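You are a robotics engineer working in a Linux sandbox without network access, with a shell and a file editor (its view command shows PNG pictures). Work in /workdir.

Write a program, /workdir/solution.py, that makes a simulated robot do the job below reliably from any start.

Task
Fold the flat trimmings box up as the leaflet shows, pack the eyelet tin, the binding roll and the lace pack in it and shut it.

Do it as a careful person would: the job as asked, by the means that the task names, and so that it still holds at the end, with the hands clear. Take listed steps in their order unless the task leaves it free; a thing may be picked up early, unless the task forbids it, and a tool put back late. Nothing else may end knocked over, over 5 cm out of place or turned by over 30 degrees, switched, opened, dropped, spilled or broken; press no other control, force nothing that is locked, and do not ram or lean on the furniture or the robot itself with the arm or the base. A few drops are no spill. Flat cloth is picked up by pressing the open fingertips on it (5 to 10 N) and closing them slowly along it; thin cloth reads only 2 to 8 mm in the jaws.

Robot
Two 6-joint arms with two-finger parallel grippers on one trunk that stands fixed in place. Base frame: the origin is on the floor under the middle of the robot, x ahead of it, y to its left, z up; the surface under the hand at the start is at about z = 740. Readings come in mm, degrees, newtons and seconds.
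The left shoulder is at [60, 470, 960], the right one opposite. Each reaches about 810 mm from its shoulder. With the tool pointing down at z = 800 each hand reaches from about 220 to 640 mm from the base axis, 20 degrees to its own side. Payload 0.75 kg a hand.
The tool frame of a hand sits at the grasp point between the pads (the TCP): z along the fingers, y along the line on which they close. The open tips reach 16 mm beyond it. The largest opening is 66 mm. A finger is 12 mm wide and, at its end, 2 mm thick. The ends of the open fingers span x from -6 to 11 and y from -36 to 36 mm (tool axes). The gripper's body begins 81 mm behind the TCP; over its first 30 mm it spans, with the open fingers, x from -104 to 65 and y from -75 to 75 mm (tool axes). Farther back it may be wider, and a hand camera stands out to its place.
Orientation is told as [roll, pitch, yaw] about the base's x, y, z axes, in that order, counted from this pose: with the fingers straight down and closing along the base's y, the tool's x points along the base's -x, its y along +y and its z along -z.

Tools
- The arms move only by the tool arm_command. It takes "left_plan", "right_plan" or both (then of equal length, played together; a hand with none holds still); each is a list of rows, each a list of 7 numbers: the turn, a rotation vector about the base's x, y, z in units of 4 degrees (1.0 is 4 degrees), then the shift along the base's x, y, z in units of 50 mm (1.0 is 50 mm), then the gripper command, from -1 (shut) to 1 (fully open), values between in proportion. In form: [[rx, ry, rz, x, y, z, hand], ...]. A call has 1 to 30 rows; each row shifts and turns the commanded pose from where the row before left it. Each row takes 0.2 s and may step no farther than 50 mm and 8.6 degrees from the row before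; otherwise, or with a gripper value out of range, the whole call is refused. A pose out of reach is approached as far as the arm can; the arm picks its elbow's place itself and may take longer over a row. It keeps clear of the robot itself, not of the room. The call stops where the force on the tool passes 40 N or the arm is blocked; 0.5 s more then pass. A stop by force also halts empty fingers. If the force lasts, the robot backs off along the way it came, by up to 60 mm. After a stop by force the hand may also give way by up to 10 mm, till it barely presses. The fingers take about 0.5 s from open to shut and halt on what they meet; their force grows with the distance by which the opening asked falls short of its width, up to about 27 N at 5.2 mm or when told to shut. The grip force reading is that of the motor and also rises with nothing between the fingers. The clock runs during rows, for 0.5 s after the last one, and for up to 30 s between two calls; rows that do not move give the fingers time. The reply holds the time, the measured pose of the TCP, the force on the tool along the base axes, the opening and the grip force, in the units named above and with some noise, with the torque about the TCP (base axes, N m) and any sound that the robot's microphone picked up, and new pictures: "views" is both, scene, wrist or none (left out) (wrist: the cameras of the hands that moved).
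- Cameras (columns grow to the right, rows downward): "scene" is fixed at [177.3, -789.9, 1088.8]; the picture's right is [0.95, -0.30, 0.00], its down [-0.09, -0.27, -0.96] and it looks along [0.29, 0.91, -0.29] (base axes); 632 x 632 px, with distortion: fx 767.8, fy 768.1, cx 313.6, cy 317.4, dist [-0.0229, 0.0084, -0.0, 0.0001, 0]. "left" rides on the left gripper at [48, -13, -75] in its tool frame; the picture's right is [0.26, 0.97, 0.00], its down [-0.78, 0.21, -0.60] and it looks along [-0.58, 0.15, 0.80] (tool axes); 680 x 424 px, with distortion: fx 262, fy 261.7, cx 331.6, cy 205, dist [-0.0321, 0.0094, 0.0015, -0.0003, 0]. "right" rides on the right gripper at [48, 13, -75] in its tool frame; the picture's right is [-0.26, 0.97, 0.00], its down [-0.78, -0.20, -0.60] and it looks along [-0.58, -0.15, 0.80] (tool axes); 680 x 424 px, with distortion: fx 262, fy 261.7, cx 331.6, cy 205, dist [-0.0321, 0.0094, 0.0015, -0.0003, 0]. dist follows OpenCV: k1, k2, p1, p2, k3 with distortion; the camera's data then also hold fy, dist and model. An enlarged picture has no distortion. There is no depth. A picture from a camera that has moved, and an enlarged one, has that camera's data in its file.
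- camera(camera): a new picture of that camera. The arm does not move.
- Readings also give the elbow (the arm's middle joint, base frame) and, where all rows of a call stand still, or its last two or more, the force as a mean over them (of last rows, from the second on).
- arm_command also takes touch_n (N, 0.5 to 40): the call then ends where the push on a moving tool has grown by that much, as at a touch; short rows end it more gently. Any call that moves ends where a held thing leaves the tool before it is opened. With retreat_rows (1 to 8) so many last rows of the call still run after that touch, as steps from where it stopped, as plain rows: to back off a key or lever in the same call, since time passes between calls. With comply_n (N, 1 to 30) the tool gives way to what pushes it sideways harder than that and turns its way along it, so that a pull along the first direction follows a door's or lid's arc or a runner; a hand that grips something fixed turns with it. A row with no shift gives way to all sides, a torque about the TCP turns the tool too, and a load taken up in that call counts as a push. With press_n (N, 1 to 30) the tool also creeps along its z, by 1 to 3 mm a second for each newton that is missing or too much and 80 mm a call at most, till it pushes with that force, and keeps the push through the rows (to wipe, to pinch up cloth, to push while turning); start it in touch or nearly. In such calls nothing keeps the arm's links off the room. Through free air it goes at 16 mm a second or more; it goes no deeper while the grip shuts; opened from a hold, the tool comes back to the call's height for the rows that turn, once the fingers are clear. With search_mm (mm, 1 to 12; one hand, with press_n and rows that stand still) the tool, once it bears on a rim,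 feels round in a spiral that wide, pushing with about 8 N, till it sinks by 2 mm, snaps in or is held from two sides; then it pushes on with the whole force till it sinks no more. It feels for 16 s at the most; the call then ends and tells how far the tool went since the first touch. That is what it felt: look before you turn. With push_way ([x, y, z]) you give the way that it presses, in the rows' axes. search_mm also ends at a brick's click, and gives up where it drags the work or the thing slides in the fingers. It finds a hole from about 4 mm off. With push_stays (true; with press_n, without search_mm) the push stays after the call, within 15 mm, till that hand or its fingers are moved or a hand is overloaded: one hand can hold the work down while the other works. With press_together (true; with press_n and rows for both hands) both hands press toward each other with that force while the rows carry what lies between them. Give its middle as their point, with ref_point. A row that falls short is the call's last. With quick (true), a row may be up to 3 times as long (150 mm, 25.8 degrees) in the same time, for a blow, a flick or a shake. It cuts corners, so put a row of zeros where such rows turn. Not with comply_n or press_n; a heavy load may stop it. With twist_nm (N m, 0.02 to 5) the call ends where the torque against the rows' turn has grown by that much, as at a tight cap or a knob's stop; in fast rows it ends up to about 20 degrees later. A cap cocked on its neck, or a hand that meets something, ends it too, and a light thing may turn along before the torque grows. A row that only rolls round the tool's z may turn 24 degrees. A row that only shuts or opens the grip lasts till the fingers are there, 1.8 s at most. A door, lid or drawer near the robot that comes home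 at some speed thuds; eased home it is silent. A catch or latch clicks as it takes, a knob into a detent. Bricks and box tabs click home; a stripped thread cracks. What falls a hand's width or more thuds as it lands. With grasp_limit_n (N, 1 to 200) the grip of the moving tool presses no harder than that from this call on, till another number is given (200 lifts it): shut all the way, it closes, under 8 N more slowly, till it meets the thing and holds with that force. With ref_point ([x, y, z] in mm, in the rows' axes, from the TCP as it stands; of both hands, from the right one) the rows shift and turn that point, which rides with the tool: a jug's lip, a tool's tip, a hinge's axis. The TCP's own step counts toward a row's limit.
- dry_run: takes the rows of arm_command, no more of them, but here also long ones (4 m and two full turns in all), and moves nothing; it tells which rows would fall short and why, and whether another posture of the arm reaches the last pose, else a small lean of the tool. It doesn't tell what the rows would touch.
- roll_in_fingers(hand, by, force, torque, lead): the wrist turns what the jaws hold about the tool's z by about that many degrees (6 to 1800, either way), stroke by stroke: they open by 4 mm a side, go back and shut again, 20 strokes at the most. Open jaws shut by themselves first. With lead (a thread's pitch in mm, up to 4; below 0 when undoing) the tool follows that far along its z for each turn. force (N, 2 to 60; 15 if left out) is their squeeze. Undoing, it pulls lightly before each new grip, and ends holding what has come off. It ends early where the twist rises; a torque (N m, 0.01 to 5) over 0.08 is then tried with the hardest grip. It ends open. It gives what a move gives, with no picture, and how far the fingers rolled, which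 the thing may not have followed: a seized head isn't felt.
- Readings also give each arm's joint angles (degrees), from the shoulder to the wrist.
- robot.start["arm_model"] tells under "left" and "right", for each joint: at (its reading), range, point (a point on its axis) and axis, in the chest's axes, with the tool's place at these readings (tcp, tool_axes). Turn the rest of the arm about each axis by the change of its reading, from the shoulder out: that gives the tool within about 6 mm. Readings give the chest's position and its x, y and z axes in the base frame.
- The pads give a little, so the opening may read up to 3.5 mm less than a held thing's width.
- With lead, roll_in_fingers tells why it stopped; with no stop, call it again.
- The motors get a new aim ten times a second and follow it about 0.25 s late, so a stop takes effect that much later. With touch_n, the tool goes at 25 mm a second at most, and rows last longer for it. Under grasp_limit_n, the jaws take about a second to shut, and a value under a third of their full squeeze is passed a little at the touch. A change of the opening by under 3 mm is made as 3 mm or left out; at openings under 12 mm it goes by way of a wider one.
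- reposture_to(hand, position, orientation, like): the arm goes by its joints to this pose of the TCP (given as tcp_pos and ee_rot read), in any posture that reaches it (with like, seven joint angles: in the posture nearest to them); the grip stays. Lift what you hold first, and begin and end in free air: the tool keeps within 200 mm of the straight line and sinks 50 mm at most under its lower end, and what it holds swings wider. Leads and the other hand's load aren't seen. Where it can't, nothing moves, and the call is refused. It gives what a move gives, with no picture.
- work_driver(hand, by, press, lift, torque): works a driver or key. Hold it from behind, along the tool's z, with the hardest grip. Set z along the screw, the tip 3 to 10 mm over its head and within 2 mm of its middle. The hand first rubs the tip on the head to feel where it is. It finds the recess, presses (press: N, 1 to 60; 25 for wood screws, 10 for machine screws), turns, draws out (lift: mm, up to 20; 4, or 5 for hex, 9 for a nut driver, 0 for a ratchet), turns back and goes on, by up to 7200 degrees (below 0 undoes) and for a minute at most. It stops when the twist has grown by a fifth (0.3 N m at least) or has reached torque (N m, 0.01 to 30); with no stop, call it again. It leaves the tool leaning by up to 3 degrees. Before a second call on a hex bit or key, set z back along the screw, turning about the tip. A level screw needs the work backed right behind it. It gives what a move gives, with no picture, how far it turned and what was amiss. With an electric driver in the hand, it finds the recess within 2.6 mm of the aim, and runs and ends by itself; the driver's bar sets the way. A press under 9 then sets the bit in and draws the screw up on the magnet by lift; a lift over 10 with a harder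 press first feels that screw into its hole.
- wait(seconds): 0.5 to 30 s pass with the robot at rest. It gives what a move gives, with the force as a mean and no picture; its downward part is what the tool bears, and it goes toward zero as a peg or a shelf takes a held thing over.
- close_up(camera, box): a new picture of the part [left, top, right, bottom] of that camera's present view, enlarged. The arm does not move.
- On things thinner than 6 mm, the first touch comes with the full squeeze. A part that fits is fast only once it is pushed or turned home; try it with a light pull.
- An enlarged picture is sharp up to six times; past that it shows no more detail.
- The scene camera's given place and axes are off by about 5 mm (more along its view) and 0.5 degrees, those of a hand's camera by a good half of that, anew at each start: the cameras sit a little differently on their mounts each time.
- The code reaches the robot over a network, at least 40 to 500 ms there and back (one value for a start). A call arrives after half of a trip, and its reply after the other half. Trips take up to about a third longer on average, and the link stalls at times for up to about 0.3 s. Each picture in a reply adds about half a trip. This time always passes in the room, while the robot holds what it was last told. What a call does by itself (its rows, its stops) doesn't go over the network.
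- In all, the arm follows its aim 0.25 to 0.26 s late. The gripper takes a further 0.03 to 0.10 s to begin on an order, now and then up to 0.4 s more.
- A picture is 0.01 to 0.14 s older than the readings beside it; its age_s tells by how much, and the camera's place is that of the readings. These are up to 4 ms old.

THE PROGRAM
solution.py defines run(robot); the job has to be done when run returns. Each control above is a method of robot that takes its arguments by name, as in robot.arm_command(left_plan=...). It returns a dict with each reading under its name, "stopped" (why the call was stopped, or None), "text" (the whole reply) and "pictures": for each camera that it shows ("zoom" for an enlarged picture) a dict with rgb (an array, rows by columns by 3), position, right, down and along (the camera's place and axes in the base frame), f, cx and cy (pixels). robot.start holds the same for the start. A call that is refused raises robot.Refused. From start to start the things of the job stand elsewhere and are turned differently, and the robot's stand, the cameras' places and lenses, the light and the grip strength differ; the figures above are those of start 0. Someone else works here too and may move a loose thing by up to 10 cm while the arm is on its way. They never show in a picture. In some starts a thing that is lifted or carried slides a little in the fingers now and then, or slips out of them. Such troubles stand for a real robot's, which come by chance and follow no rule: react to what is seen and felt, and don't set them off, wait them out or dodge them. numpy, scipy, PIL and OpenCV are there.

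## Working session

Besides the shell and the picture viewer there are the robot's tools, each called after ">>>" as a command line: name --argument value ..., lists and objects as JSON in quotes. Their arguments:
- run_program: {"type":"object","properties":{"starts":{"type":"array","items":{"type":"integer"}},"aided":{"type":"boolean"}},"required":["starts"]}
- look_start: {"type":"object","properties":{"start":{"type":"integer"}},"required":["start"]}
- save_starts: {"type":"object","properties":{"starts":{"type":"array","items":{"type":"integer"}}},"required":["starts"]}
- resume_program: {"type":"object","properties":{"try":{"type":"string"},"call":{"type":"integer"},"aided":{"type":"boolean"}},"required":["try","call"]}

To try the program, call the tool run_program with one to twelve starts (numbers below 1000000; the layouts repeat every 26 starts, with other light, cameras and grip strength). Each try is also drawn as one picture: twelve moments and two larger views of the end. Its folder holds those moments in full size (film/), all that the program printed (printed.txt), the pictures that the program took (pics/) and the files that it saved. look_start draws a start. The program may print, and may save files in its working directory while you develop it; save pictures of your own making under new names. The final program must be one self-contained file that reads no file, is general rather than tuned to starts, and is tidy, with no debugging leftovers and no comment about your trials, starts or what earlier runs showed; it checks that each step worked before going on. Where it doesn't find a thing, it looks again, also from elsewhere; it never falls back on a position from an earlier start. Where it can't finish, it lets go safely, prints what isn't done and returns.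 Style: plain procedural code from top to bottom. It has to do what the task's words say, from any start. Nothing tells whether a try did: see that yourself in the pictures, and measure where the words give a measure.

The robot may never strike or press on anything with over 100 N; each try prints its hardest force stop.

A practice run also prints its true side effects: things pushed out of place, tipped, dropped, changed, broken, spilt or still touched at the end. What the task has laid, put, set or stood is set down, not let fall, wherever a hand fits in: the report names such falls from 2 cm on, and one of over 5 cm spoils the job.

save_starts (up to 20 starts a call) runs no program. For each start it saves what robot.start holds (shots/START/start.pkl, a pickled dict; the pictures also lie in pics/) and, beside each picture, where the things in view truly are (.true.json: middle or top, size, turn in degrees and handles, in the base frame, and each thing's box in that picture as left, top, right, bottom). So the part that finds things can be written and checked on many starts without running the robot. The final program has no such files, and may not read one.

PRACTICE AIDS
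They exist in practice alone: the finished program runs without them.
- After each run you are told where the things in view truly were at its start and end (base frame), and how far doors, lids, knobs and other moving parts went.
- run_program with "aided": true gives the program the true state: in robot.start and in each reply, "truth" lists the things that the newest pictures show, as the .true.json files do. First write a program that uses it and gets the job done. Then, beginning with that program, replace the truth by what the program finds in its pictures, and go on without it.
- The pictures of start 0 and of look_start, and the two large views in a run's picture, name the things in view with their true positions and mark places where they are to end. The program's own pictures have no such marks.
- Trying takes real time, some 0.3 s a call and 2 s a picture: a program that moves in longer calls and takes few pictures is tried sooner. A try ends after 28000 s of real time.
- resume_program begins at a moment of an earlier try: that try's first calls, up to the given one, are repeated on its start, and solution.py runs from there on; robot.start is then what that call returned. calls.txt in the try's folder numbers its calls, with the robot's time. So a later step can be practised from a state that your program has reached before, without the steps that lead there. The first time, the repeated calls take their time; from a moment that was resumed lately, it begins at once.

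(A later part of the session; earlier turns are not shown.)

>>> resume_program --try "037_start15" --call 61 --aided true

```text
start 15: the program ran to its end; ended at 340 s after 116 calls; force stops 1, the hardest at 40 N; side effects: none; picture: runs/040_start15/film.png
truly, at the start (base frame, mm): flat trimmings box middle [474.0, -16.0, 741.0], turned -10.0 degrees; eyelet tin middle [379.0, 342.0, 748.0], turned -113.0 degrees; flat trimmings box inside top [475.0, -15.0, 743.0], turned -10.0 degrees; binding roll middle [629.0, 287.0, 748.0], turned 77.0 degrees; lace pack middle [426.0, -299.0, 748.0], turned 54.0 degrees; flat trimmings box lid flap middle [517.0, 238.0, 741.0], turned to 0.0 degrees (shut 90.0, open 0.0); flat trimmings box left lid wing middle [402.0, 177.0, 741.0], turned to 0.0 degrees (shut 90.0, open 0.0); flat trimmings box left front ear middle [348.0, -89.0, 741.0], turned to -0.0 degrees (shut 90.0, open 0.0); flat trimmings box lid middle [504.0, 158.0, 741.0], turned to 0.0 degrees (shut 90.0, open 0.0); flat trimmings box left side middle [363.0, 2.0, 741.0], turned to 0.0 degrees (shut 90.0, open 0.0); flat trimmings box front wall middle [459.0, -106.0, 741.0], turned to -0.0 degrees (shut 90.0, open 0.0); flat trimmings box wall top middle [455.0, -130.0, 741.0], turned to -0.0 degrees (shut 90.0, open 0.0); flat trimmings box inner wall middle [451.0, -154.0, 741.0], turned to 0.0 degrees (shut 90.0, open 0.0); flat trimmings box left back ear middle [378.0, 91.0, 741.0], turned to 0.0 degrees (shut 90.0, open 0.0); flat trimmings box back wall middle [489.0, 73.0, 741.0], turned to -0.0 degrees (shut 90.0, open 0.0); flat trimmings box right lid wing middle [606.0, 143.0, 741.0], turned to 0.0 degrees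 (shut 90.0, open 0.0)
truly, at the end (base frame, mm): flat trimmings box middle [407.0, -22.0, 742.0], turned 22.0 degrees; eyelet tin middle [379.0, 342.0, 748.0], turned -113.0 degrees; flat trimmings box inside top [407.0, -21.0, 743.0], turned 22.0 degrees; binding roll middle [629.0, 287.0, 748.0], turned 77.0 degrees; lace pack middle [426.0, -299.0, 748.0], turned 54.0 degrees; flat trimmings box left front ear middle [350.0, -146.0, 761.0], turned to -1.4 degrees (shut 90.0, open 0.0); flat trimmings box lid flap middle [309.0, 216.0, 742.0], turned to 0.0 degrees (shut 90.0, open 0.0); flat trimmings box right lid wing middle [434.0, 182.0, 742.0], turned to 0.1 degrees (shut 90.0, open 0.0); flat trimmings box inner wall middle [461.0, -152.0, 742.0], turned to -0.0 degrees (shut 90.0, open 0.0); flat trimmings box lid middle [340.0, 141.0, 742.0], turned to 0.0 degrees (shut 90.0, open 0.0); flat trimmings box wall top middle [452.0, -129.0, 742.0], turned to -0.0 degrees (shut 90.0, open 0.0); flat trimmings box right back ear middle [466.0, 99.0, 761.0], turned to -1.1 degrees (shut 90.0, open 0.0); flat trimmings box front wall middle [442.0, -106.0, 742.0], turned to 0.5 degrees (shut 90.0, open 0.0); flat trimmings box back wall middle [373.0, 62.0, 742.0], turned to -0.0 degrees (shut 90.0, open 0.0); flat trimmings box left side middle [316.0, -60.0, 762.0], turned to 68.3 degrees (shut 90.0, open 0.0); flat trimmings box left lid wing middle [244.0, 104.0, 741.0], turned to -0.0 degrees (shut 90.0, open 0.0)
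truly, parts that move: flat trimmings box lid flap turns from 90 (shut) to 0 (open) degrees: 0 at the start, 0 to 0 on the way, 0 at the end; flat trimmings box left lid wing turns from 90 (shut) to 0 (open) degrees: 0 at the start, 0 to 0 on the way, -0 at the end; flat trimmings box left front ear turns from 90 (shut) to 0 (open) degrees: -0 at the start, -1.5 to -0 on the way, -1.4 at the end; flat trimmings box lid turns from 90 (shut) to 0 (open) degrees: 0 at the start, -0.6 to 0.1 on the way, 0 at the end; flat trimmings box left side turns from 90 (shut) to 0 (open) degrees: 0 at the start, 0 to 76.9 on the way, 68.3 at the end; flat trimmings box front wall turns from 90 (shut) to 0 (open) degrees: -0 at the start, -0 to 0.8 on the way, 0.5 at the end; flat trimmings box wall top turns from 90 (shut) to 0 (open) degrees: -0 at the start, -0 to -0 on the way, -0 at the end; flat trimmings box inner wall turns from 90 (shut) to 0 (open) degrees: 0 at the start, 0 to 0 on the way, -0 at the end
```

```bash
cd /workdir; cat $(ls -d runs/* | tail -1)/log.txt | sed 's/array//g;s/np.float64//g' | grep -v glide
```

```text
choose (10, 1) 6.1
level 1.6686344283394017 740.0656341275698 742.3562170623296
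70 pressed l [141.1  27.5   0.4] [78.  26.4  2.3] err [-0.1  0.5 -0.1] g 63.1 0.0 ls=77 [434   5 742  28   0]
71 closed l [132.   27.7  -0.2] [77.7 26.8  2.2] err [-3.5  0.8 -0.4] g 54.3 9.7 ls=77 [434   5 742  28   0]
72 shut l [132.   27.6  -0.2] [77.9 26.9  2.2] err [-3.4  0.8 -0.3] g 54.2 9.7 ls=77 [434   5 742  28   0]
73 leaned l [132.4  26.1   2.1] [78.3 25.4  2.5] err [-0.   0.2  0.1] g 54.1 9.8 ls=77 rs=3 [433   6 741  28   0]
74 leaned l [131.9  24.3   8.8] [78.5 24.2  2.8] err [-0.3  0.5  0.3] g 53.7 8.7 ls=77 rs=12 [433   6 741  29   0]
75 leaned l [130.4  24.7  15.2] [78.7 24.5  3.2] err [-0.   0.9  0.5] g 53.0 8.9 ls=77 rs=20 [433   6 741  29   0]
76 leaned l [128.2  25.3  20.4] [83.7 25.2  3.8] err [1.9 2.  0.5] g 47.5 7.4 ls=77 rs=28 [432   6 741  29   0]
77 leaned l [126.8  26.8  22.1] [90.7 26.5  3.5] err [ 5.9  3.8 -1.3] g 40.6 9.7 ls=77 rs=30 [431   6 741  29   0]
choose (25, 30, 1) 4.2
103 ('top', (3.1)) l [71.1 14.9 24.8] [44.  16.2 37.2] err [-4.6 -2.5  1.9] g 29.8 0.1 ls=77 rs=136 rbe=-3 rfe=-3 [428   5 741  30   0]
107 rest ls=77 rs=80 [428   5 741  30   0]
choose (0, -120) 5.8
STOP stopped in row 3 (right hand): the force on the tool passed its limit at 40 N (the readings are from after the stop) (hand on the other arm); the commanded pose is now the measured one
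122 ('top', (1.0)) r [-57.5 -40.2  40.2]  err [ 3.2  4.6 11.2] g 0.0 0.0 ls=68 rs=80 lfe=-2 [422  -7 741  29   0]
124 rest r [-58.1 -76.4  73.2]  err [ 4.8  2.2 10. ] g 0.0 0.0 ls=68 rs=80 lfe=-2 [422  -7 741  29   0]
choose (30, -120) -4.9
REACH right hand out of reach, approached as far as the arm can row 2 (row 2: the arm would meet the other arm; short by 9.0 mm and 1.0 degrees)
REACH right hand out of reach, approached as far as the arm can row 1 (row 1: the arm would meet the other arm; short by 7.0 mm and 0.0 degrees)
REACH right hand out of reach, approached as far as the arm can row 1 (row 1: the arm would meet the other arm; short by 5.0 mm and 0.0 degrees)
137 ('top', (2.7)) r [108.2 -57.4  41. ]  err [ 5.  -7.8 11.3] g 0.0 0.1 ls=68 rs=77 lfe=-2 [405  -2 742  27   0]
139 rest r [123.1 -71.7  71.3]  err [  7.1 -12.6   7.2] g 0.0 0.0 ls=68 rs=68 lfe=-2 [409 -18 742  23   0]
choose (20, -120) 5.3
156 ('top', (0.0)) l [-65.   18.6  92.2]  err [ -7.9 -32.5  60.1] g 0.0 15.6 ls=68 rs=68 [409 -19 741  23   0]
158 rest l [-71.4  50.6 118.4]  err [ -7.5 -33.6  52.4] g 0.0 15.6 ls=68 rs=68 [409 -19 741  23   0]
choose (15, 0) 5.7
171 ('top', (0.0)) l [95.7 39.2 82.6]  err [ -6.1 -32.3  50.8] g 0.0 15.9 ls=68 rs=68 [408 -19 741  23   0]
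173 rest l [ 94.5  66.7 118.3]  err [ -6.  -38.6  52.6] g 0.0 15.6 ls=68 rs=68 [408 -19 741  23   0]
177 ears ls=68 rs=68 [407 -22 742  22   0]
```

```bash
cd /workdir; ls; ls dev; wc -l dev/lib4.py; cat dev/lib4.py
```

```text
dev
pics
runs
shots
solution.py
start0
tmp
e1.py
e10.py
e11.py
e12.py
e13.py
e14.py
e15.py
e16.py
e17.py
e18.py
e19.py
e2.py
e20.py
e21.py
e3.py
e4.py
e5.py
e6.py
e7.py
e8.py
e9.py
fit0.py
kin0.py
lib0.py
lib1.py
lib2.py
lib3.py
lib4.py
mont.py
ped.py
t1.py
t2.py
t3.py
t4.py
t5.py
t6.py
t7.py
t8.py
top.py
vis0.py
265 dev/lib4.py
import pickle, time
import numpy as np
import cv2
from scipy.spatial.transform import Rotation as Rot
np.set_printoptions(precision=1, suppress=True, linewidth=250)
R0 = np.diag([-1.0, 1.0, -1.0]); RT = np.array([[0, 0, 1.], [0, 1, 0], [-1, 0, 0]])
SIDE = {'left': 1, 'right': -1}; OTHER = {'left': 'right', 'right': 'left'}
UP = np.array([0, 0, 1.]); TIP = np.array([2.5, 0, 16]); ZERO = np.zeros(3)
KP = np.radians([55, 250, 250, 40, 90, 40.])
QLO = np.array([-170, -100, 0, -175, 8, -174.]); QHI = np.array([170, 69, 175, 175, 125, 174.])
class S: pass
norm = np.linalg.norm
def sin(a): return np.sin(np.radians(a))
def cos(a): return np.cos(np.radians(a))
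def unit(v): return np.asarray(v, float) / norm(v)
def azim(d): return np.degrees(np.arctan2(d[1], d[0]))
def rv(R): return np.degrees(cv2.Rodrigues(R)[0][:, 0])
def rm(v): return cv2.Rodrigues(np.radians(np.array(v, float)))[0]
def rx(a): return rm([a, 0, 0])
def ry(a): return rm([0, a, 0])
def rz(a): return rm([0, 0, a])
def shoulder(h): return np.array([60, 470 * SIDE[h], 960.])
def fk(h, q):
    A = rz(q[0]); F = A @ ry(q[1] + q[2] - 90); R = F @ rx(q[3]) @ ry(q[4]) @ rx(q[5]) @ RT
    return shoulder(h) + A @ ry(q[1]) @ [59.55, 0, 300] + 300 * F[:, 0] + 199.7 * R[:, 2], R
def ik(h, p, R):
    w = p - 199.7 * R[:, 2] - shoulder(h)
    a = azim(w); d = norm(w); L = np.hypot(59.55, 300)
    el = np.degrees(np.arcsin(w[2] / d)); d = min(d, 605)
    al = np.degrees(np.arccos((L * L + d * d - 9e4) / (2 * L * d))); be = np.degrees(np.arccos((9e4 + d * d - L * L) / (600 * d)))
    q2 = 90 - el - al - 11.227; q3 = be - el + 90 - q2
    M = (rz(a) @ ry(be - el)).T @ R @ RT.T
    return np.array([a, q2, q3, np.degrees(np.arctan2(M[1, 0], -M[2, 0])), np.degrees(np.arccos(np.clip(M[0, 0], -1, 1))), np.degrees(np.arctan2(M[0, 1], M[0, 2]))])
def read_q(h, r=None):
    r = r or S.r
    return ik(h, np.array(r[h + '_tcp_pos']), Rot.from_euler('xyz', r[h + '_ee_rot'], degrees=True).as_matrix() @ R0)
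def pose(h, r=None):
    p, R = fk(h, read_q(h, r) + S.off[h]); return p + R @ TIP, R
def q_for(h, p, R): return ik(h, np.array(p, float) - R @ TIP, R) - S.off[h]
def margin(h, p, R):
    q = q_for(h, p, R)
    if norm(fk(h, q + S.off[h])[0] + R @ TIP - p) > 0.5: return -99
    return min((q - QLO).min(), (QHI - q).min())
def arm(h, q):
    A = rz(q[0]); F = A @ ry(q[1] + q[2] - 90); G = F @ rx(q[3]); p, R = fk(h, q)
    sh = shoulder(h); el = sh + A @ ry(q[1]) @ [59.55, 0, 300]; wr = el + 300 * F[:, 0]
    ax = np.array([A[:, 2], A[:, 1], A[:, 1], F[:, 0], G[:, 1], R[:, 2]]); o = np.array([sh, sh, el, wr, wr, wr])
    lever = lambda c: np.cross(ax, c - o) / 1000
    g = -9.81 * (0.8 * lever(sh + A @ ry(q[1]) @ [20, 0, 210])[:, 2] * [0, 1, 0, 0, 0, 0] + 0.6 * lever(el + 170 * F[:, 0])[:, 2] * [0, 1, 1, 0, 0, 0] + lever(wr + 80 * R[:, 2] - 10 * R[:, 0])[:, 2])
    return lever(p + R @ TIP), g * [0, 0.125, 0.125, 0.6, 0.45, 1.0], np.array([0.1, 0.15 + 0.083 * abs(g[1]), 0.43, 0.17, 0.2, 0.15])
def stiffness(h):
    J = arm(h, read_q(h))[0]; return np.linalg.inv(J.T @ np.diag(1 / np.degrees(KP)) @ J) / 1000
def call(name, **kw):
    r = getattr(S.robot, name)(**kw); S.n += 1
    if 'left_tcp_pos' in r: S.r = r
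    if 'truth' in r and r.get('pictures'): S.truth = list({t['name']: t for t in S.truth + r['truth']}.values())
    return r
def save(): pickle.dump({k: v for k, v in vars(S).items() if k[0] != '_' and k not in ('robot', 'r')}, open('state%d.pkl' % S.n, 'wb'))
def init(robot, state=None):
    S.robot = robot; S.r = robot.start; S.n = 0; S.truth = S.r.get('truth')
    if state:
        for k, v in pickle.load(open(state, 'rb')).items(): setattr(S, k, v)
        return
    S.qc = {}; S.goal = {}; S.bias = {h: np.zeros(6) for h in SIDE}; S.gap = {h: 66 for h in SIDE}; truebox()
    for h in SIDE:
        p = np.round(S.r[h + '_tcp_pos']); call('reposture_to', hand=h, position=list(p), orientation=[0, 0, 0])
        S.qc[h] = ik(h, p, R0); S.goal[h] = [*pose(h), ZERO]
def go(paths, step=25, rest=0, turn=6, views='none', **kw):
    """paths: hand -> list of (tip, orientation, gap, force); None keeps the last value"""
    m = len(next(iter(paths.values()))); rows = {h: [] for h in paths}
    qm = {h: read_q(h) for h in paths}; sg = {}
    for h in paths:
        J, sag, play = arm(h, qm[h])
        sg[h] = np.clip((S.qc[h] - S.bias[h] + sag - qm[h] - J @ S.goal[h][2] / KP) / play, -1, 1)
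    for i in range(m):
        seg = {}
        for h, path in paths.items():
            p, R, g, F = (tuple(path[i]) + (None,) * 4)[:4]; p0, Ra, F0 = S.goal[h]
            seg[h] = (p0, Ra, F0, p0 if p is None else np.array(p, float), Ra if R is None else R, S.gap[h] if g is None else g, F0 if F is None else np.array(F, float))
        n = max(1, *[int(np.ceil(max(norm(p - p0) / step, norm(rv(R @ Ra.T)) / turn, norm(F - F0) / 6))) for p0, Ra, F0, p, R, g, F in seg.values()])
        for k in range(1, n + 1):
            C = {}
            for h, (p0, Ra, F0, p, R, g, F) in seg.items():
                pk, Rk = p0 + (p - p0) * k / n, rm(rv(R @ Ra.T) * k / n) @ Ra
                q = q_for(h, pk, Rk); J, sag, play = arm(h, q)
                f = F0 + (F - F0) * k / n
                if f[2] < -3.5: sg[h] = np.clip((q - q_for(h, p0 + (p - p0) * (k - 1) / n, rm(rv(R @ Ra.T) * (k - 1) / n) @ Ra)) / 0.12, -1, 1)
                else: sg[h] = np.clip(sg[h] + (q - qm[h]) / 0.12, -1, 1)
                qm[h] = q
                C[h] = c = q - sag + play * sg[h] + J @ f / KP + S.bias[h]
                if (c < QLO).any() or (c > QHI).any() or margin(h, pk, Rk) < -50: raise RuntimeError('limit %s %s %s' % (h, c, pk))
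            P = {h: (fk(h, S.qc[h]), fk(h, C[h])) for h in C}
            d = {h: np.r_[rv(b[1] @ a[1].T) / 4, (b[0] - a[0]) / 50] for h, (a, b) in P.items()}
            parts = max(int(max(norm(x[:3]) / 2.1, norm(x[3:]) / 0.98)) + 1 for x in d.values())
            for h in C: rows[h] += [list(d[h] / parts) + [seg[h][5] / 33 - 1]] * parts; S.qc[h] = C[h]
        for h, (p0, Ra, F0, p, R, g, F) in seg.items(): S.goal[h] = [p, R, F]; S.gap[h] = g
    for h in rows: rows[h] += [[0] * 6 + [S.gap[h] / 33 - 1]] * rest
    N = len(rows[h])
    for i in range(0, N, 30):
        call('arm_command', views=views if i + 30 >= N else 'none', **{h + '_plan': [[float(x) for x in q] for q in v[i:i + 30]] for h, v in rows.items()}, **kw)
        for k in S.r:
            if 'reach' in k or 'short' in k or 'clear' in k: log('REACH', k, S.r[k])
        for l in S.r['text'].split('\n'):
            if 'sound' in l or 'click' in l: log('SOUND', l)
        if S.r['stopped']:
            log('STOP', S.r['stopped'])
            for h in paths: S.qc[h] = read_q(h); S.goal[h] = [*pose(h), ZERO]
            break
    save()
    return S.r
def move(h, *path, **kw): return go({h: path}, **kw)
def settle(h, n=2, tol=1.2):
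    for i in range(n):
        if norm(S.goal[h][0] - pose(h)[0]) < tol: break
        S.bias[h] = S.bias[h] + 0.6 * (q_for(h, *S.goal[h][:2]) - read_q(h)); move(h, ())
def W(u, v, z=0): return S.B[1] @ [u, v, z] + [S.B[0][0], S.B[0][1], 740]
def Lc(p): return S.B[1].T @ (p - [S.B[0][0], S.B[0][1], 740])
def D(u, v, z=0): return S.B[1] @ [u, v, z]
def toward(h, p, tilt=None, daz=0, roll=0):
    d = p - shoulder(h)
    return rz(azim(d) + daz) @ ry(-np.clip((norm(d[:2]) - 430) / 6.5, 0, 45) if tilt is None else -tilt) @ rz(roll) @ R0
def hand(e, lean, t, along=0, flip=1):
    """closing along e; body leans toward e by lean and toward t by along; the camera is on t's side unless flip is -1"""
    z = -(cos(along) * (cos(lean) * UP + sin(lean) * e) + sin(along) * t); y = cos(lean) * e - sin(lean) * UP
    y = y * np.sign(np.cross(y, z) @ t) * flip
    return np.array([np.cross(y, z), y, z]).T
def travel(h, p, R, g=None, z=870):
    p0, Ra, _ = S.goal[h]; a = np.r_[p0[:2], max(p0[2], z)]; b = np.r_[p[:2], max(p[2], z)]
    def fit(p, R):
        for i in range(30):
            if margin(h, p, R) > 2: break
            p = p + unit((shoulder(h) - p) * [1, 1, 0]) * 6
        return p
    a = fit(a, Ra); b = fit(b, R); S.bias[h] = np.zeros(6)
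    qa, qb = q_for(h, a, Ra), q_for(h, b, R); n = int(abs(qb - qa).max() / 12) + 1; path = [(a, Ra, None, ZERO)]
    for k in range(1, n + 1):
        t, Rk = fk(h, qa + (qb - qa) * k / n + S.off[h]); t = t + Rk @ TIP; t[2] = max(t[2], z); path.append((t, Rk, g))
    move(h, *path, (p, R, g), step=35, turn=8)
def park(h):
    p = np.array([380, 330 * SIDE[h], 930.]); travel(h, p, toward(h, p), z=870)
def hold(h, u, v, tilt=None, daz=0, roll=0, F=18, z=2.9):
    p = W(u, v, z); R = toward(h, p, tilt, daz, roll); p = p + UP * (6 * abs(R[2, 0]) + 2 * abs(R[2, 1]))
    travel(h, p + UP * 25, R, 0); move(h, (p, R), (None, None, None, -F * UP), step=6)
def unhold(*hs, up=25):
    go({h: [(pose(h)[0], None, None, ZERO), (pose(h)[0] + UP * up,)] for h in hs}, step=8)
def drag(C, yaw, pts, F=13):
    for h in pts: hold(h, *pts[h], F=F)
    c0, y0 = np.r_[S.B[0], 0], azim(S.B[1][:, 0]); c1 = np.r_[C, 0]; p0 = {h: pose(h)[0] for h in pts}
    def at(h, t): return c0 + (c1 - c0) * t + rz((yaw - y0) * t) @ (p0[h] - c0)
    n = int(max(norm(at(h, 1) - p0[h]) for h in pts) / 12) + 1; push = {h: 3 * unit(at(h, 0.1) - p0[h]) for h in pts}
    for k in range(1, n + 6):
        aim = {h: at(h, min(k / n, 1)) for h in pts}
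        go({h: [(aim[h], toward(h, aim[h]), 0, push[h] - F * UP)] for h in pts}, step=6)
        e = {h: (aim[h] - pose(h)[0]) * [1, 1, 0] for h in pts}; line = unit((aim['left'] - aim['right']) * [1, 1, 0]); s = (e['left'] - e['right']) @ line / 2
        if k >= n and max(norm(e[h] - SIDE[h] * s * line) for h in pts) < 3: break
        for h in pts:
            f = (push[h] + 0.6 * stiffness(h) @ (e[h] - SIDE[h] * s * line)) * [1, 1, 0]; push[h] = f * min(1, 8 / norm(f))
    unhold(*pts)
def finger(h, e):
    """inner corner of the fingertip on e's side"""
    p, R = pose(h); return p + R[:, 1] * np.sign(R[:, 1] @ e) * S.r[h + '_finger_gap'] / 2
def mid(c, R, e, gap): return c - R[:, 1] * np.sign(R[:, 1] @ e) * gap / 2
# ---- development only
def log(*a): print(*a, file=open('log.txt', 'a'))
def truebox():
    c = [t for t in S.truth if t['name'] == 'flat trimmings box']
    if c:
        y = c[0]['yaw']; S.m = 1 if abs(y) < 90 else -1
        S.B = (np.array(c[0]['centre'][:2]), rz(y) @ np.diag([S.m, 1, 1]))
def angle(name): return ([t['now'] for t in S.truth if t['name'][19:] == name] + [0])[0]
def look(): call('camera', camera='scene'); truebox(); save()
def wait(s): call('wait', seconds=s); save()
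def sh(tag, h=None, see=True):
    if see: call('camera', camera='scene'); save()
    B0 = S.B; truebox(); T = {t['name'][19:]: t for t in S.truth}
    ang = ' '.join('%s=%.0f' % (''.join(w[0] for w in k.split()), t['now']) for k, t in T.items() if 'now' in t and abs(t['now']) > 1.4)
    box = np.ravel([t['centre'] + [t['yaw'], t['tilt']] for t in S.truth if t['name'] == 'flat trimmings box']).astype(int)
    if h:
        P, R = pose(h); g = S.r[h + '_finger_gap']
        log(S.n, tag, h[0], Lc(P + R[:, 1] * g / 2), Lc(P - R[:, 1] * g / 2) if g > 1 else '', 'err', Lc(P) - Lc(S.goal[h][0]), 'g', g, S.r[h + '_gripper_force'], ang, box)
    else: log(S.n, tag, ang, box)
    S.B = B0
def balls(h, p, R, gap):
    q = q_for(h, p, R); t = p - R @ TIP; L = []
    for s in (1, -1):
        L += [(2.5, s * (gap / 2 + 2), 12, 5), (0, s * (gap / 2 + 7), -10, 11), (-4, s * (gap / 2 + 12), -35, 17), (-6, s * (gap / 2 + 15), -62, 20), (0, s * 28, -95, 24), (0, s * 56, -95, 22)]
    L += [(0, 0, -95, 24), (-80, 0, -112, 31), (-40, 0, -128, 18), (50, -13 * SIDE[h], -80, 18), (0, 0, -135, 34), (0, 0, -170, 32), (0, 0, -200, 30)]
    L = np.array(L, float); L[:, :3] = L[:, :3] @ R.T + t
    el = shoulder(h) + rz(q[0]) @ ry(q[1]) @ [59.55, 0, 300]; wr = t - 199.7 * R[:, 2]
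    return np.r_[L, [np.r_[wr + (el - wr) * k, 28] for k in (.15, .3, .5, .7)]]
def apart(A, B): return (norm(A[:, None, :3] - B[:, :3], axis=2) - A[:, None, 3] - B[:, 3]).min()
def clear(): return round(apart(*[balls(h, *pose(h), S.r[h + '_finger_gap']) for h in SIDE]))
S.off = {'left': np.array([-0.8, 1.0, -1.5, 2.1, 1.6, 0.5]), 'right': np.array([-0.2, -0.4, 0.8, 1.0, -1.1, 2.8])}
def squeeze(h, O, e, t, w, along=0, flip=1, top=-24, N=20, limit=10):
    gap = w + 20
    def about(c, lean, g, shut=None):
        R = hand(e, lean, t, along, flip); return mid(c, R, -e, g), R, shut
    c = O - 13 * e + (2.9 + 6 * sin(along)) * UP; high = c + (gap * sin(7) - 2.9) * UP
    travel(h, *about(high + 22 * UP, 7, gap, gap), z=830); move(h, about(high + 5 * UP, 7, gap), step=5); settle(h)
    move(h, about(high, 7, gap), (None, None, None, -10 * UP), (), (), step=3); table = finger(h, e)[2]
    move(h, about(c, 2.6, gap), about(c, -2, gap), (None, None, None, -N * UP), (), turn=2.5); c = finger(h, -e)
    level = -2 + np.degrees((finger(h, e)[2] - table) / gap); log('level', level, table, c[2])
    move(h, about(c, level, gap), (), turn=2.5); sh('pressed', h, False)
    move(h, *[about(c + e * max(0, d - 7) * 0.6, level + 0.04 * d, gap - min(d, 7 + (d - 7) * 0.6), gap - d) for d in (3.5, 7, 10.5, 14)], (), ()); sh('closed', h, False)
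    move(h, (None, None, 0), (), (), grasp_limit_n=limit)
    g = S.r[h + '_finger_gap']; c = finger(h, -e); sh('shut', h, False)
    for a in np.linspace(0, top, 5): move(h, about(c, a, g - 2.5 * (a / 24) ** 2), turn=3, views='wrist'); sh('leaned', h, False)
    g = S.r[h + '_finger_gap']; c = finger(h, -e)
    move(h, (None, None, None, ZERO), about(c + 3 * UP, top, g + 4, g + 8), about(c + 15 * UP, top, g + 8), grasp_limit_n=200)
    return g > w - 4
def crank(h, at, angles, push=1.0, slope=0.02, most=9):
    """at(a) -> tip, orientation, way of pushing"""
    last = angles[0]
    for a in angles:
        p, R, n = at(a); push += slope * (a - last); last = a
        move(h, (p, R, None, push * n), step=5)
        push = np.clip(push + 0.7 * ((p - pose(h)[0]) @ n) / (n @ np.linalg.inv(stiffness(h)) @ n), 0, most)
    return push
def sweeper(O, e, R, gap, along, radii):
    def at(a):
        r = np.interp(a, *radii); n = cos(a) * UP - sin(a) * e
        return mid(O + r * (cos(a) * e + sin(a) * UP) + 1.45 * (UP - n) + 6 * sin(along) * max(n[2], 0) * UP, R, e, gap), R, n
    return at
def glide(h, p, R=None, step=6, gain=0.6):
    p0 = S.goal[h][0]; n = int(norm(p - p0) / step + 0.99)
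    for k in range(1, n + 1):
        S.bias[h] = S.bias[h] + gain * (q_for(h, *S.goal[h][:2]) - read_q(h)); move(h, (p0 + (p - p0) * k / n, R), step=3)
        if S.verbose: sh('glide', h, False)
S.verbose = 0
def scoop(h, O, e, R, w, gap, along):
    def c(r, z): return mid(O + r * e + (z + 6 * sin(along)) * UP, R, e, gap)
    travel(h, c(w + 25, 12), R, gap, z=790); move(h, (c(w + 19, 5), R), step=3); glide(h, c(w + 7, 3)); glide(h, c(w - 5, 3))
def room(h, p, R, gap=0):
    if margin(h, p, R) < -50: return -50
    q = q_for(h, p, R); mine = balls(h, p, R, gap); o = OTHER[h]; body = mine[12:]
    return min(65 - q[1], q[4] - 17, 120 - q[4], 168 - abs(q[5]), 168 - abs(q[3]), (apart(mine, balls(o, *S.goal[o][:2], S.gap[o])) - 8) / 2, (body[:, 2] - body[:, 3]).min() - 760)
def choose(h, poses, options, enough=4):
    scores = [min(room(h, *x) for x in poses(*o)) for o in options]
    k = int(np.argmax(np.minimum(scores, enough))); log('choose', options[k], round(scores[k], 1)); return options[k]
def fold_side(h, s, spot, top=131):
    e = D(s, 0); t = D(0, s); v = -48 if s < 0 else 25
    if abs(angle(sname(s, 'side'))) < 8:
        O = W(91.5 * s, v)
        along, flip = choose(h, lambda a, f: [(O + 15 * e + 12 * UP, hand(e, l, t, a, f), 60) for l in (3, -28)], [(a, 1) for a in (10, 15, 20, 25, 30)])
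        assert squeeze(h, O, e, t, 43.2, along, flip, -28); look()
    O = W(91.5 * s, v * 0.7); travel(h, O + 70 * e + 60 * UP, hand(e, 20, t, 0 if s < 0 else 35), 30, z=800)
    hold(OTHER[h], *spot, F=20)
    rad = ([0, 30, 60, 130], [37, 36, 30, 27])
    lean, along, flip = choose(h, lambda l, a, f: [(mid(O + 68 * e + 8 * UP, hand(e, l, t, a, f), e, 30), hand(e, l, t, a, f), 30)] + [sweeper(O, e, hand(e, l, t, a, f), 30, a, rad)(x)[:2] + (30,) for x in (10, 90, top)], [(l, a, f) for l in (25, 20) for a in (0, 10, -10, 20, 25, 30, 35, 40) for f in (1, -1)])
    R = hand(e, lean, t, along, flip); scoop(h, O, e, R, 43.2, 30, abs(along))
    at = sweeper(O, e, R, 30, abs(along), rad)
    f = crank(h, at, [8, 18, 30, 45, 60, 75, 90, 105, 118, top - 4, top, top]); wait(6); sh(('top', round(f, 1)), h)
    move(h, *[at(a)[:2] + (None, ZERO) for a in (110, 90, 70)], (at(70)[0] + 30 * UP,), step=8); unhold(OTHER[h]); park(h); look(); sh('rest', None, False)
def sname(s, what): return ('left ' if s * S.m < 0 else 'right ') + what
def fold_ear(h, s, end, top=135):
    th = angle(sname(s, 'side')); up = D(s * cos(th), 0, sin(th)); inw = D(-s * sin(th), 0, cos(th)); out = D(0, end)
    O = W(91.5 * s, 65.7 * end, 1.45); name = sname(s, 'front ear' if end < 0 else 'back ear')
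    def at(a, R):
        n = cos(a) * inw - sin(a) * out
        return O + 36 * up + 30 * (cos(a) * out + sin(a) * inw) - 9.5 * n + R[:, 2] * 14, R, n
    tilt, roll = choose(h, lambda tl, r: [at(a, toward(h, O, tl, 0, r))[:2] for a in (-15, 45, 90, top)], [(tl, r) for tl in (0, 10, 15, 20, 25, 30, 35, 40) for r in (0, 60, -60, 90, -90, 120, -120)])
    R = toward(h, O, tilt, 0, roll); a0 = (angle(name) or 0) - 15
    travel(h, at(a0, R)[0] + 35 * UP, R, 0, z=830); move(h, at(a0, R)[:2], step=8)
    f = crank(h, lambda a: at(a, R), [a for a in (10, 30, 50, 70, 90, 110) if a > a0] + [top - 8, top, top], 0.3, 0.007, 4); wait(5); sh(('top', round(f, 1)), h)
    move(h, *[at(a, R)[:2] + (None, ZERO) for a in (110, 90, 70)], (at(70, R)[0] + 35 * UP,), step=8); sh('rest', h)
```

```bash
cd /workdir; cat dev/e21.py; ls runs | tail -5; ls runs/040_start15; tail -30 runs/040_start15/calls.txt
```

```text
def run(robot):
    init(robot,'/workdir/runs/037_start15/state61.pkl'); truebox()
    park('left'); look()
    fold_side('left',1,(-10,-20))
    hold('left',10,30,F=18)
    fold_ear('right',-1,-1); fold_ear('right',1,-1); unhold('left'); park('left')
    hold('right',0,-25,F=18)
    fold_ear('left',-1,1); fold_ear('left',1,1); park('left'); unhold('right'); park('right'); sh('ears')
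036_start15
037_start15
038_start15
039_start15
040_start15
calls.txt
film
film.png
log.txt
pics
printed.txt
solution.py
state100.pkl
state101.pkl
state102.pkl
state103.pkl
state104.pkl
state105.pkl
state106.pkl
state107.pkl
state108.pkl
state109.pkl
state110.pkl
state111.pkl
state112.pkl
state113.pkl
state114.pkl
state115.pkl
state116.pkl
state117.pkl
state118.pkl
state119.pkl
state120.pkl
state121.pkl
state122.pkl
state123.pkl
state124.pkl
state125.pkl
state126.pkl
state127.pkl
state128.pkl
state129.pkl
state130.pkl
state131.pkl
state132.pkl
state133.pkl
state134.pkl
state135.pkl
state136.pkl
state137.pkl
state138.pkl
state139.pkl
state140.pkl
state141.pkl
state142.pkl
state143.pkl
state144.pkl
state145.pkl
state146.pkl
state147.pkl
state148.pkl
state149.pkl
state150.pkl
state151.pkl
state152.pkl
state153.pkl
state154.pkl
state155.pkl
state156.pkl
state157.pkl
state158.pkl
state159.pkl
state160.pkl
state161.pkl
state162.pkl
state163.pkl
state164.pkl
state165.pkl
state166.pkl
state167.pkl
state168.pkl
state169.pkl
state170.pkl
state171.pkl
state172.pkl
state173.pkl
state174.pkl
state175.pkl
state176.pkl
state177.pkl
state62.pkl
state63.pkl
state64.pkl
state65.pkl
state66.pkl
state67.pkl
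state68.pkl
state69.pkl
state70.pkl
state71.pkl
state72.pkl
state73.pkl
state74.pkl
state75.pkl
state76.pkl
state77.pkl
state78.pkl
state79.pkl
state80.pkl
state81.pkl
state82.pkl
state83.pkl
state84.pkl
state85.pkl
state86.pkl
state87.pkl
state88.pkl
state89.pkl
state90.pkl
state91.pkl
state92.pkl
state93.pkl
state94.pkl
state95.pkl
state96.pkl
state97.pkl
state98.pkl
state99.pkl
148 286.1 s arm_command
149 287.6 s arm_command
150 288.9 s arm_command
151 290.3 s arm_command
152 291.4 s arm_command
153 292.3 s arm_command
154 293.3 s arm_command
155 299.0 s wait
156 299.3 s camera
157 302.3 s arm_command
158 302.6 s camera
159 308.3 s arm_command
160 310.0 s arm_command
161 311.4 s arm_command
162 312.8 s arm_command
163 314.2 s arm_command
164 315.5 s arm_command
165 316.9 s arm_command
166 318.3 s arm_command
167 319.4 s arm_command
168 320.3 s arm_command
169 321.3 s arm_command
170 327.0 s wait
171 327.2 s camera
172 330.4 s arm_command
173 330.6 s camera
174 333.8 s arm_command
175 336.0 s arm_command
176 339.7 s arm_command
177 340.0 s camera
```

View /workdir/start0/pics/000_scene.png

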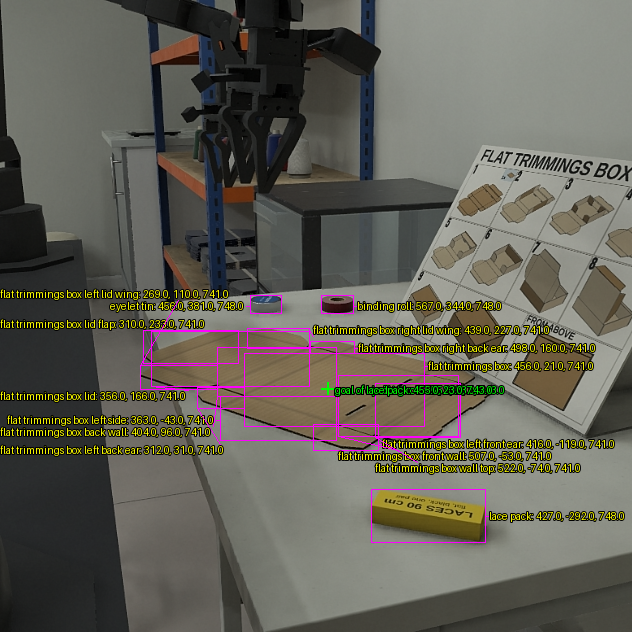

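```bash
cd /workdir; cat runs/040_start15/log.txt | sed 's/array//g;s/np.float64//g'; ls runs/040_start15/pics | tr '\n' ' '; ls tmp pics | head -80
```

```text
choose (10, 1) 6.1
level 1.6686344283394017 740.0656341275698 742.3562170623296
70 pressed l [141.1  27.5   0.4] [78.  26.4  2.3] err [-0.1  0.5 -0.1] g 63.1 0.0 ls=77 [434   5 742  28   0]
71 closed l [132.   27.7  -0.2] [77.7 26.8  2.2] err [-3.5  0.8 -0.4] g 54.3 9.7 ls=77 [434   5 742  28   0]
72 shut l [132.   27.6  -0.2] [77.9 26.9  2.2] err [-3.4  0.8 -0.3] g 54.2 9.7 ls=77 [434   5 742  28   0]
73 leaned l [132.4  26.1   2.1] [78.3 25.4  2.5] err [-0.   0.2  0.1] g 54.1 9.8 ls=77 rs=3 [433   6 741  28   0]
74 leaned l [131.9  24.3   8.8] [78.5 24.2  2.8] err [-0.3  0.5  0.3] g 53.7 8.7 ls=77 rs=12 [433   6 741  29   0]
75 leaned l [130.4  24.7  15.2] [78.7 24.5  3.2] err [-0.   0.9  0.5] g 53.0 8.9 ls=77 rs=20 [433   6 741  29   0]
76 leaned l [128.2  25.3  20.4] [83.7 25.2  3.8] err [1.9 2.  0.5] g 47.5 7.4 ls=77 rs=28 [432   6 741  29   0]
77 leaned l [126.8  26.8  22.1] [90.7 26.5  3.5] err [ 5.9  3.8 -1.3] g 40.6 9.7 ls=77 rs=30 [431   6 741  29   0]
choose (25, 30, 1) 4.2
103 ('top', (3.1)) l [71.1 14.9 24.8] [44.  16.2 37.2] err [-4.6 -2.5  1.9] g 29.8 0.1 ls=77 rs=136 rbe=-3 rfe=-3 [428   5 741  30   0]
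107 rest ls=77 rs=80 [428   5 741  30   0]
choose (0, -120) 5.8
STOP stopped in row 3 (right hand): the force on the tool passed its limit at 40 N (the readings are from after the stop) (hand on the other arm); the commanded pose is now the measured one
122 ('top', (1.0)) r [-57.5 -40.2  40.2]  err [ 3.2  4.6 11.2] g 0.0 0.0 ls=68 rs=80 lfe=-2 [422  -7 741  29   0]
124 rest r [-58.1 -76.4  73.2]  err [ 4.8  2.2 10. ] g 0.0 0.0 ls=68 rs=80 lfe=-2 [422  -7 741  29   0]
choose (30, -120) -4.9
REACH right hand out of reach, approached as far as the arm can row 2 (row 2: the arm would meet the other arm; short by 9.0 mm and 1.0 degrees)
REACH right hand out of reach, approached as far as the arm can row 1 (row 1: the arm would meet the other arm; short by 7.0 mm and 0.0 degrees)
REACH right hand out of reach, approached as far as the arm can row 1 (row 1: the arm would meet the other arm; short by 5.0 mm and 0.0 degrees)
137 ('top', (2.7)) r [108.2 -57.4  41. ]  err [ 5.  -7.8 11.3] g 0.0 0.1 ls=68 rs=77 lfe=-2 [405  -2 742  27   0]
139 rest r [123.1 -71.7  71.3]  err [  7.1 -12.6   7.2] g 0.0 0.0 ls=68 rs=68 lfe=-2 [409 -18 742  23   0]
choose (20, -120) 5.3
156 ('top', (0.0)) l [-65.   18.6  92.2]  err [ -7.9 -32.5  60.1] g 0.0 15.6 ls=68 rs=68 [409 -19 741  23   0]
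158 rest l [-71.4  50.6 118.4]  err [ -7.5 -33.6  52.4] g 0.0 15.6 ls=68 rs=68 [409 -19 741  23   0]
choose (15, 0) 5.7
171 ('top', (0.0)) l [95.7 39.2 82.6]  err [ -6.1 -32.3  50.8] g 0.0 15.9 ls=68 rs=68 [408 -19 741  23   0]
173 rest l [ 94.5  66.7 118.3]  err [ -6.  -38.6  52.6] g 0.0 15.6 ls=68 rs=68 [408 -19 741  23   0]
177 ears ls=68 rs=68 [407 -22 742  22   0]
085_scene.json 085_scene.png 087_scene.json 087_scene.png 099_left.json 099_left.png 101_left.json 101_left.png 102_left.json 102_left.png 103_left.json 103_left.png 104_left.json 104_left.png 107_scene.json 107_scene.png 135_scene.json 135_scene.png 139_scene.json 139_scene.png 156_scene.json 156_scene.png 158_scene.json 158_scene.png 172_scene.json 172_scene.png 174_scene.json 174_scene.png 193_scene.json 193_scene.png 195_scene.json 195_scene.png 209_scene.json 209_scene.png 211_scene.json 211_scene.png 215_scene.json 215_scene.png pics:

tmp:
a.png
b.png
sc.png
```

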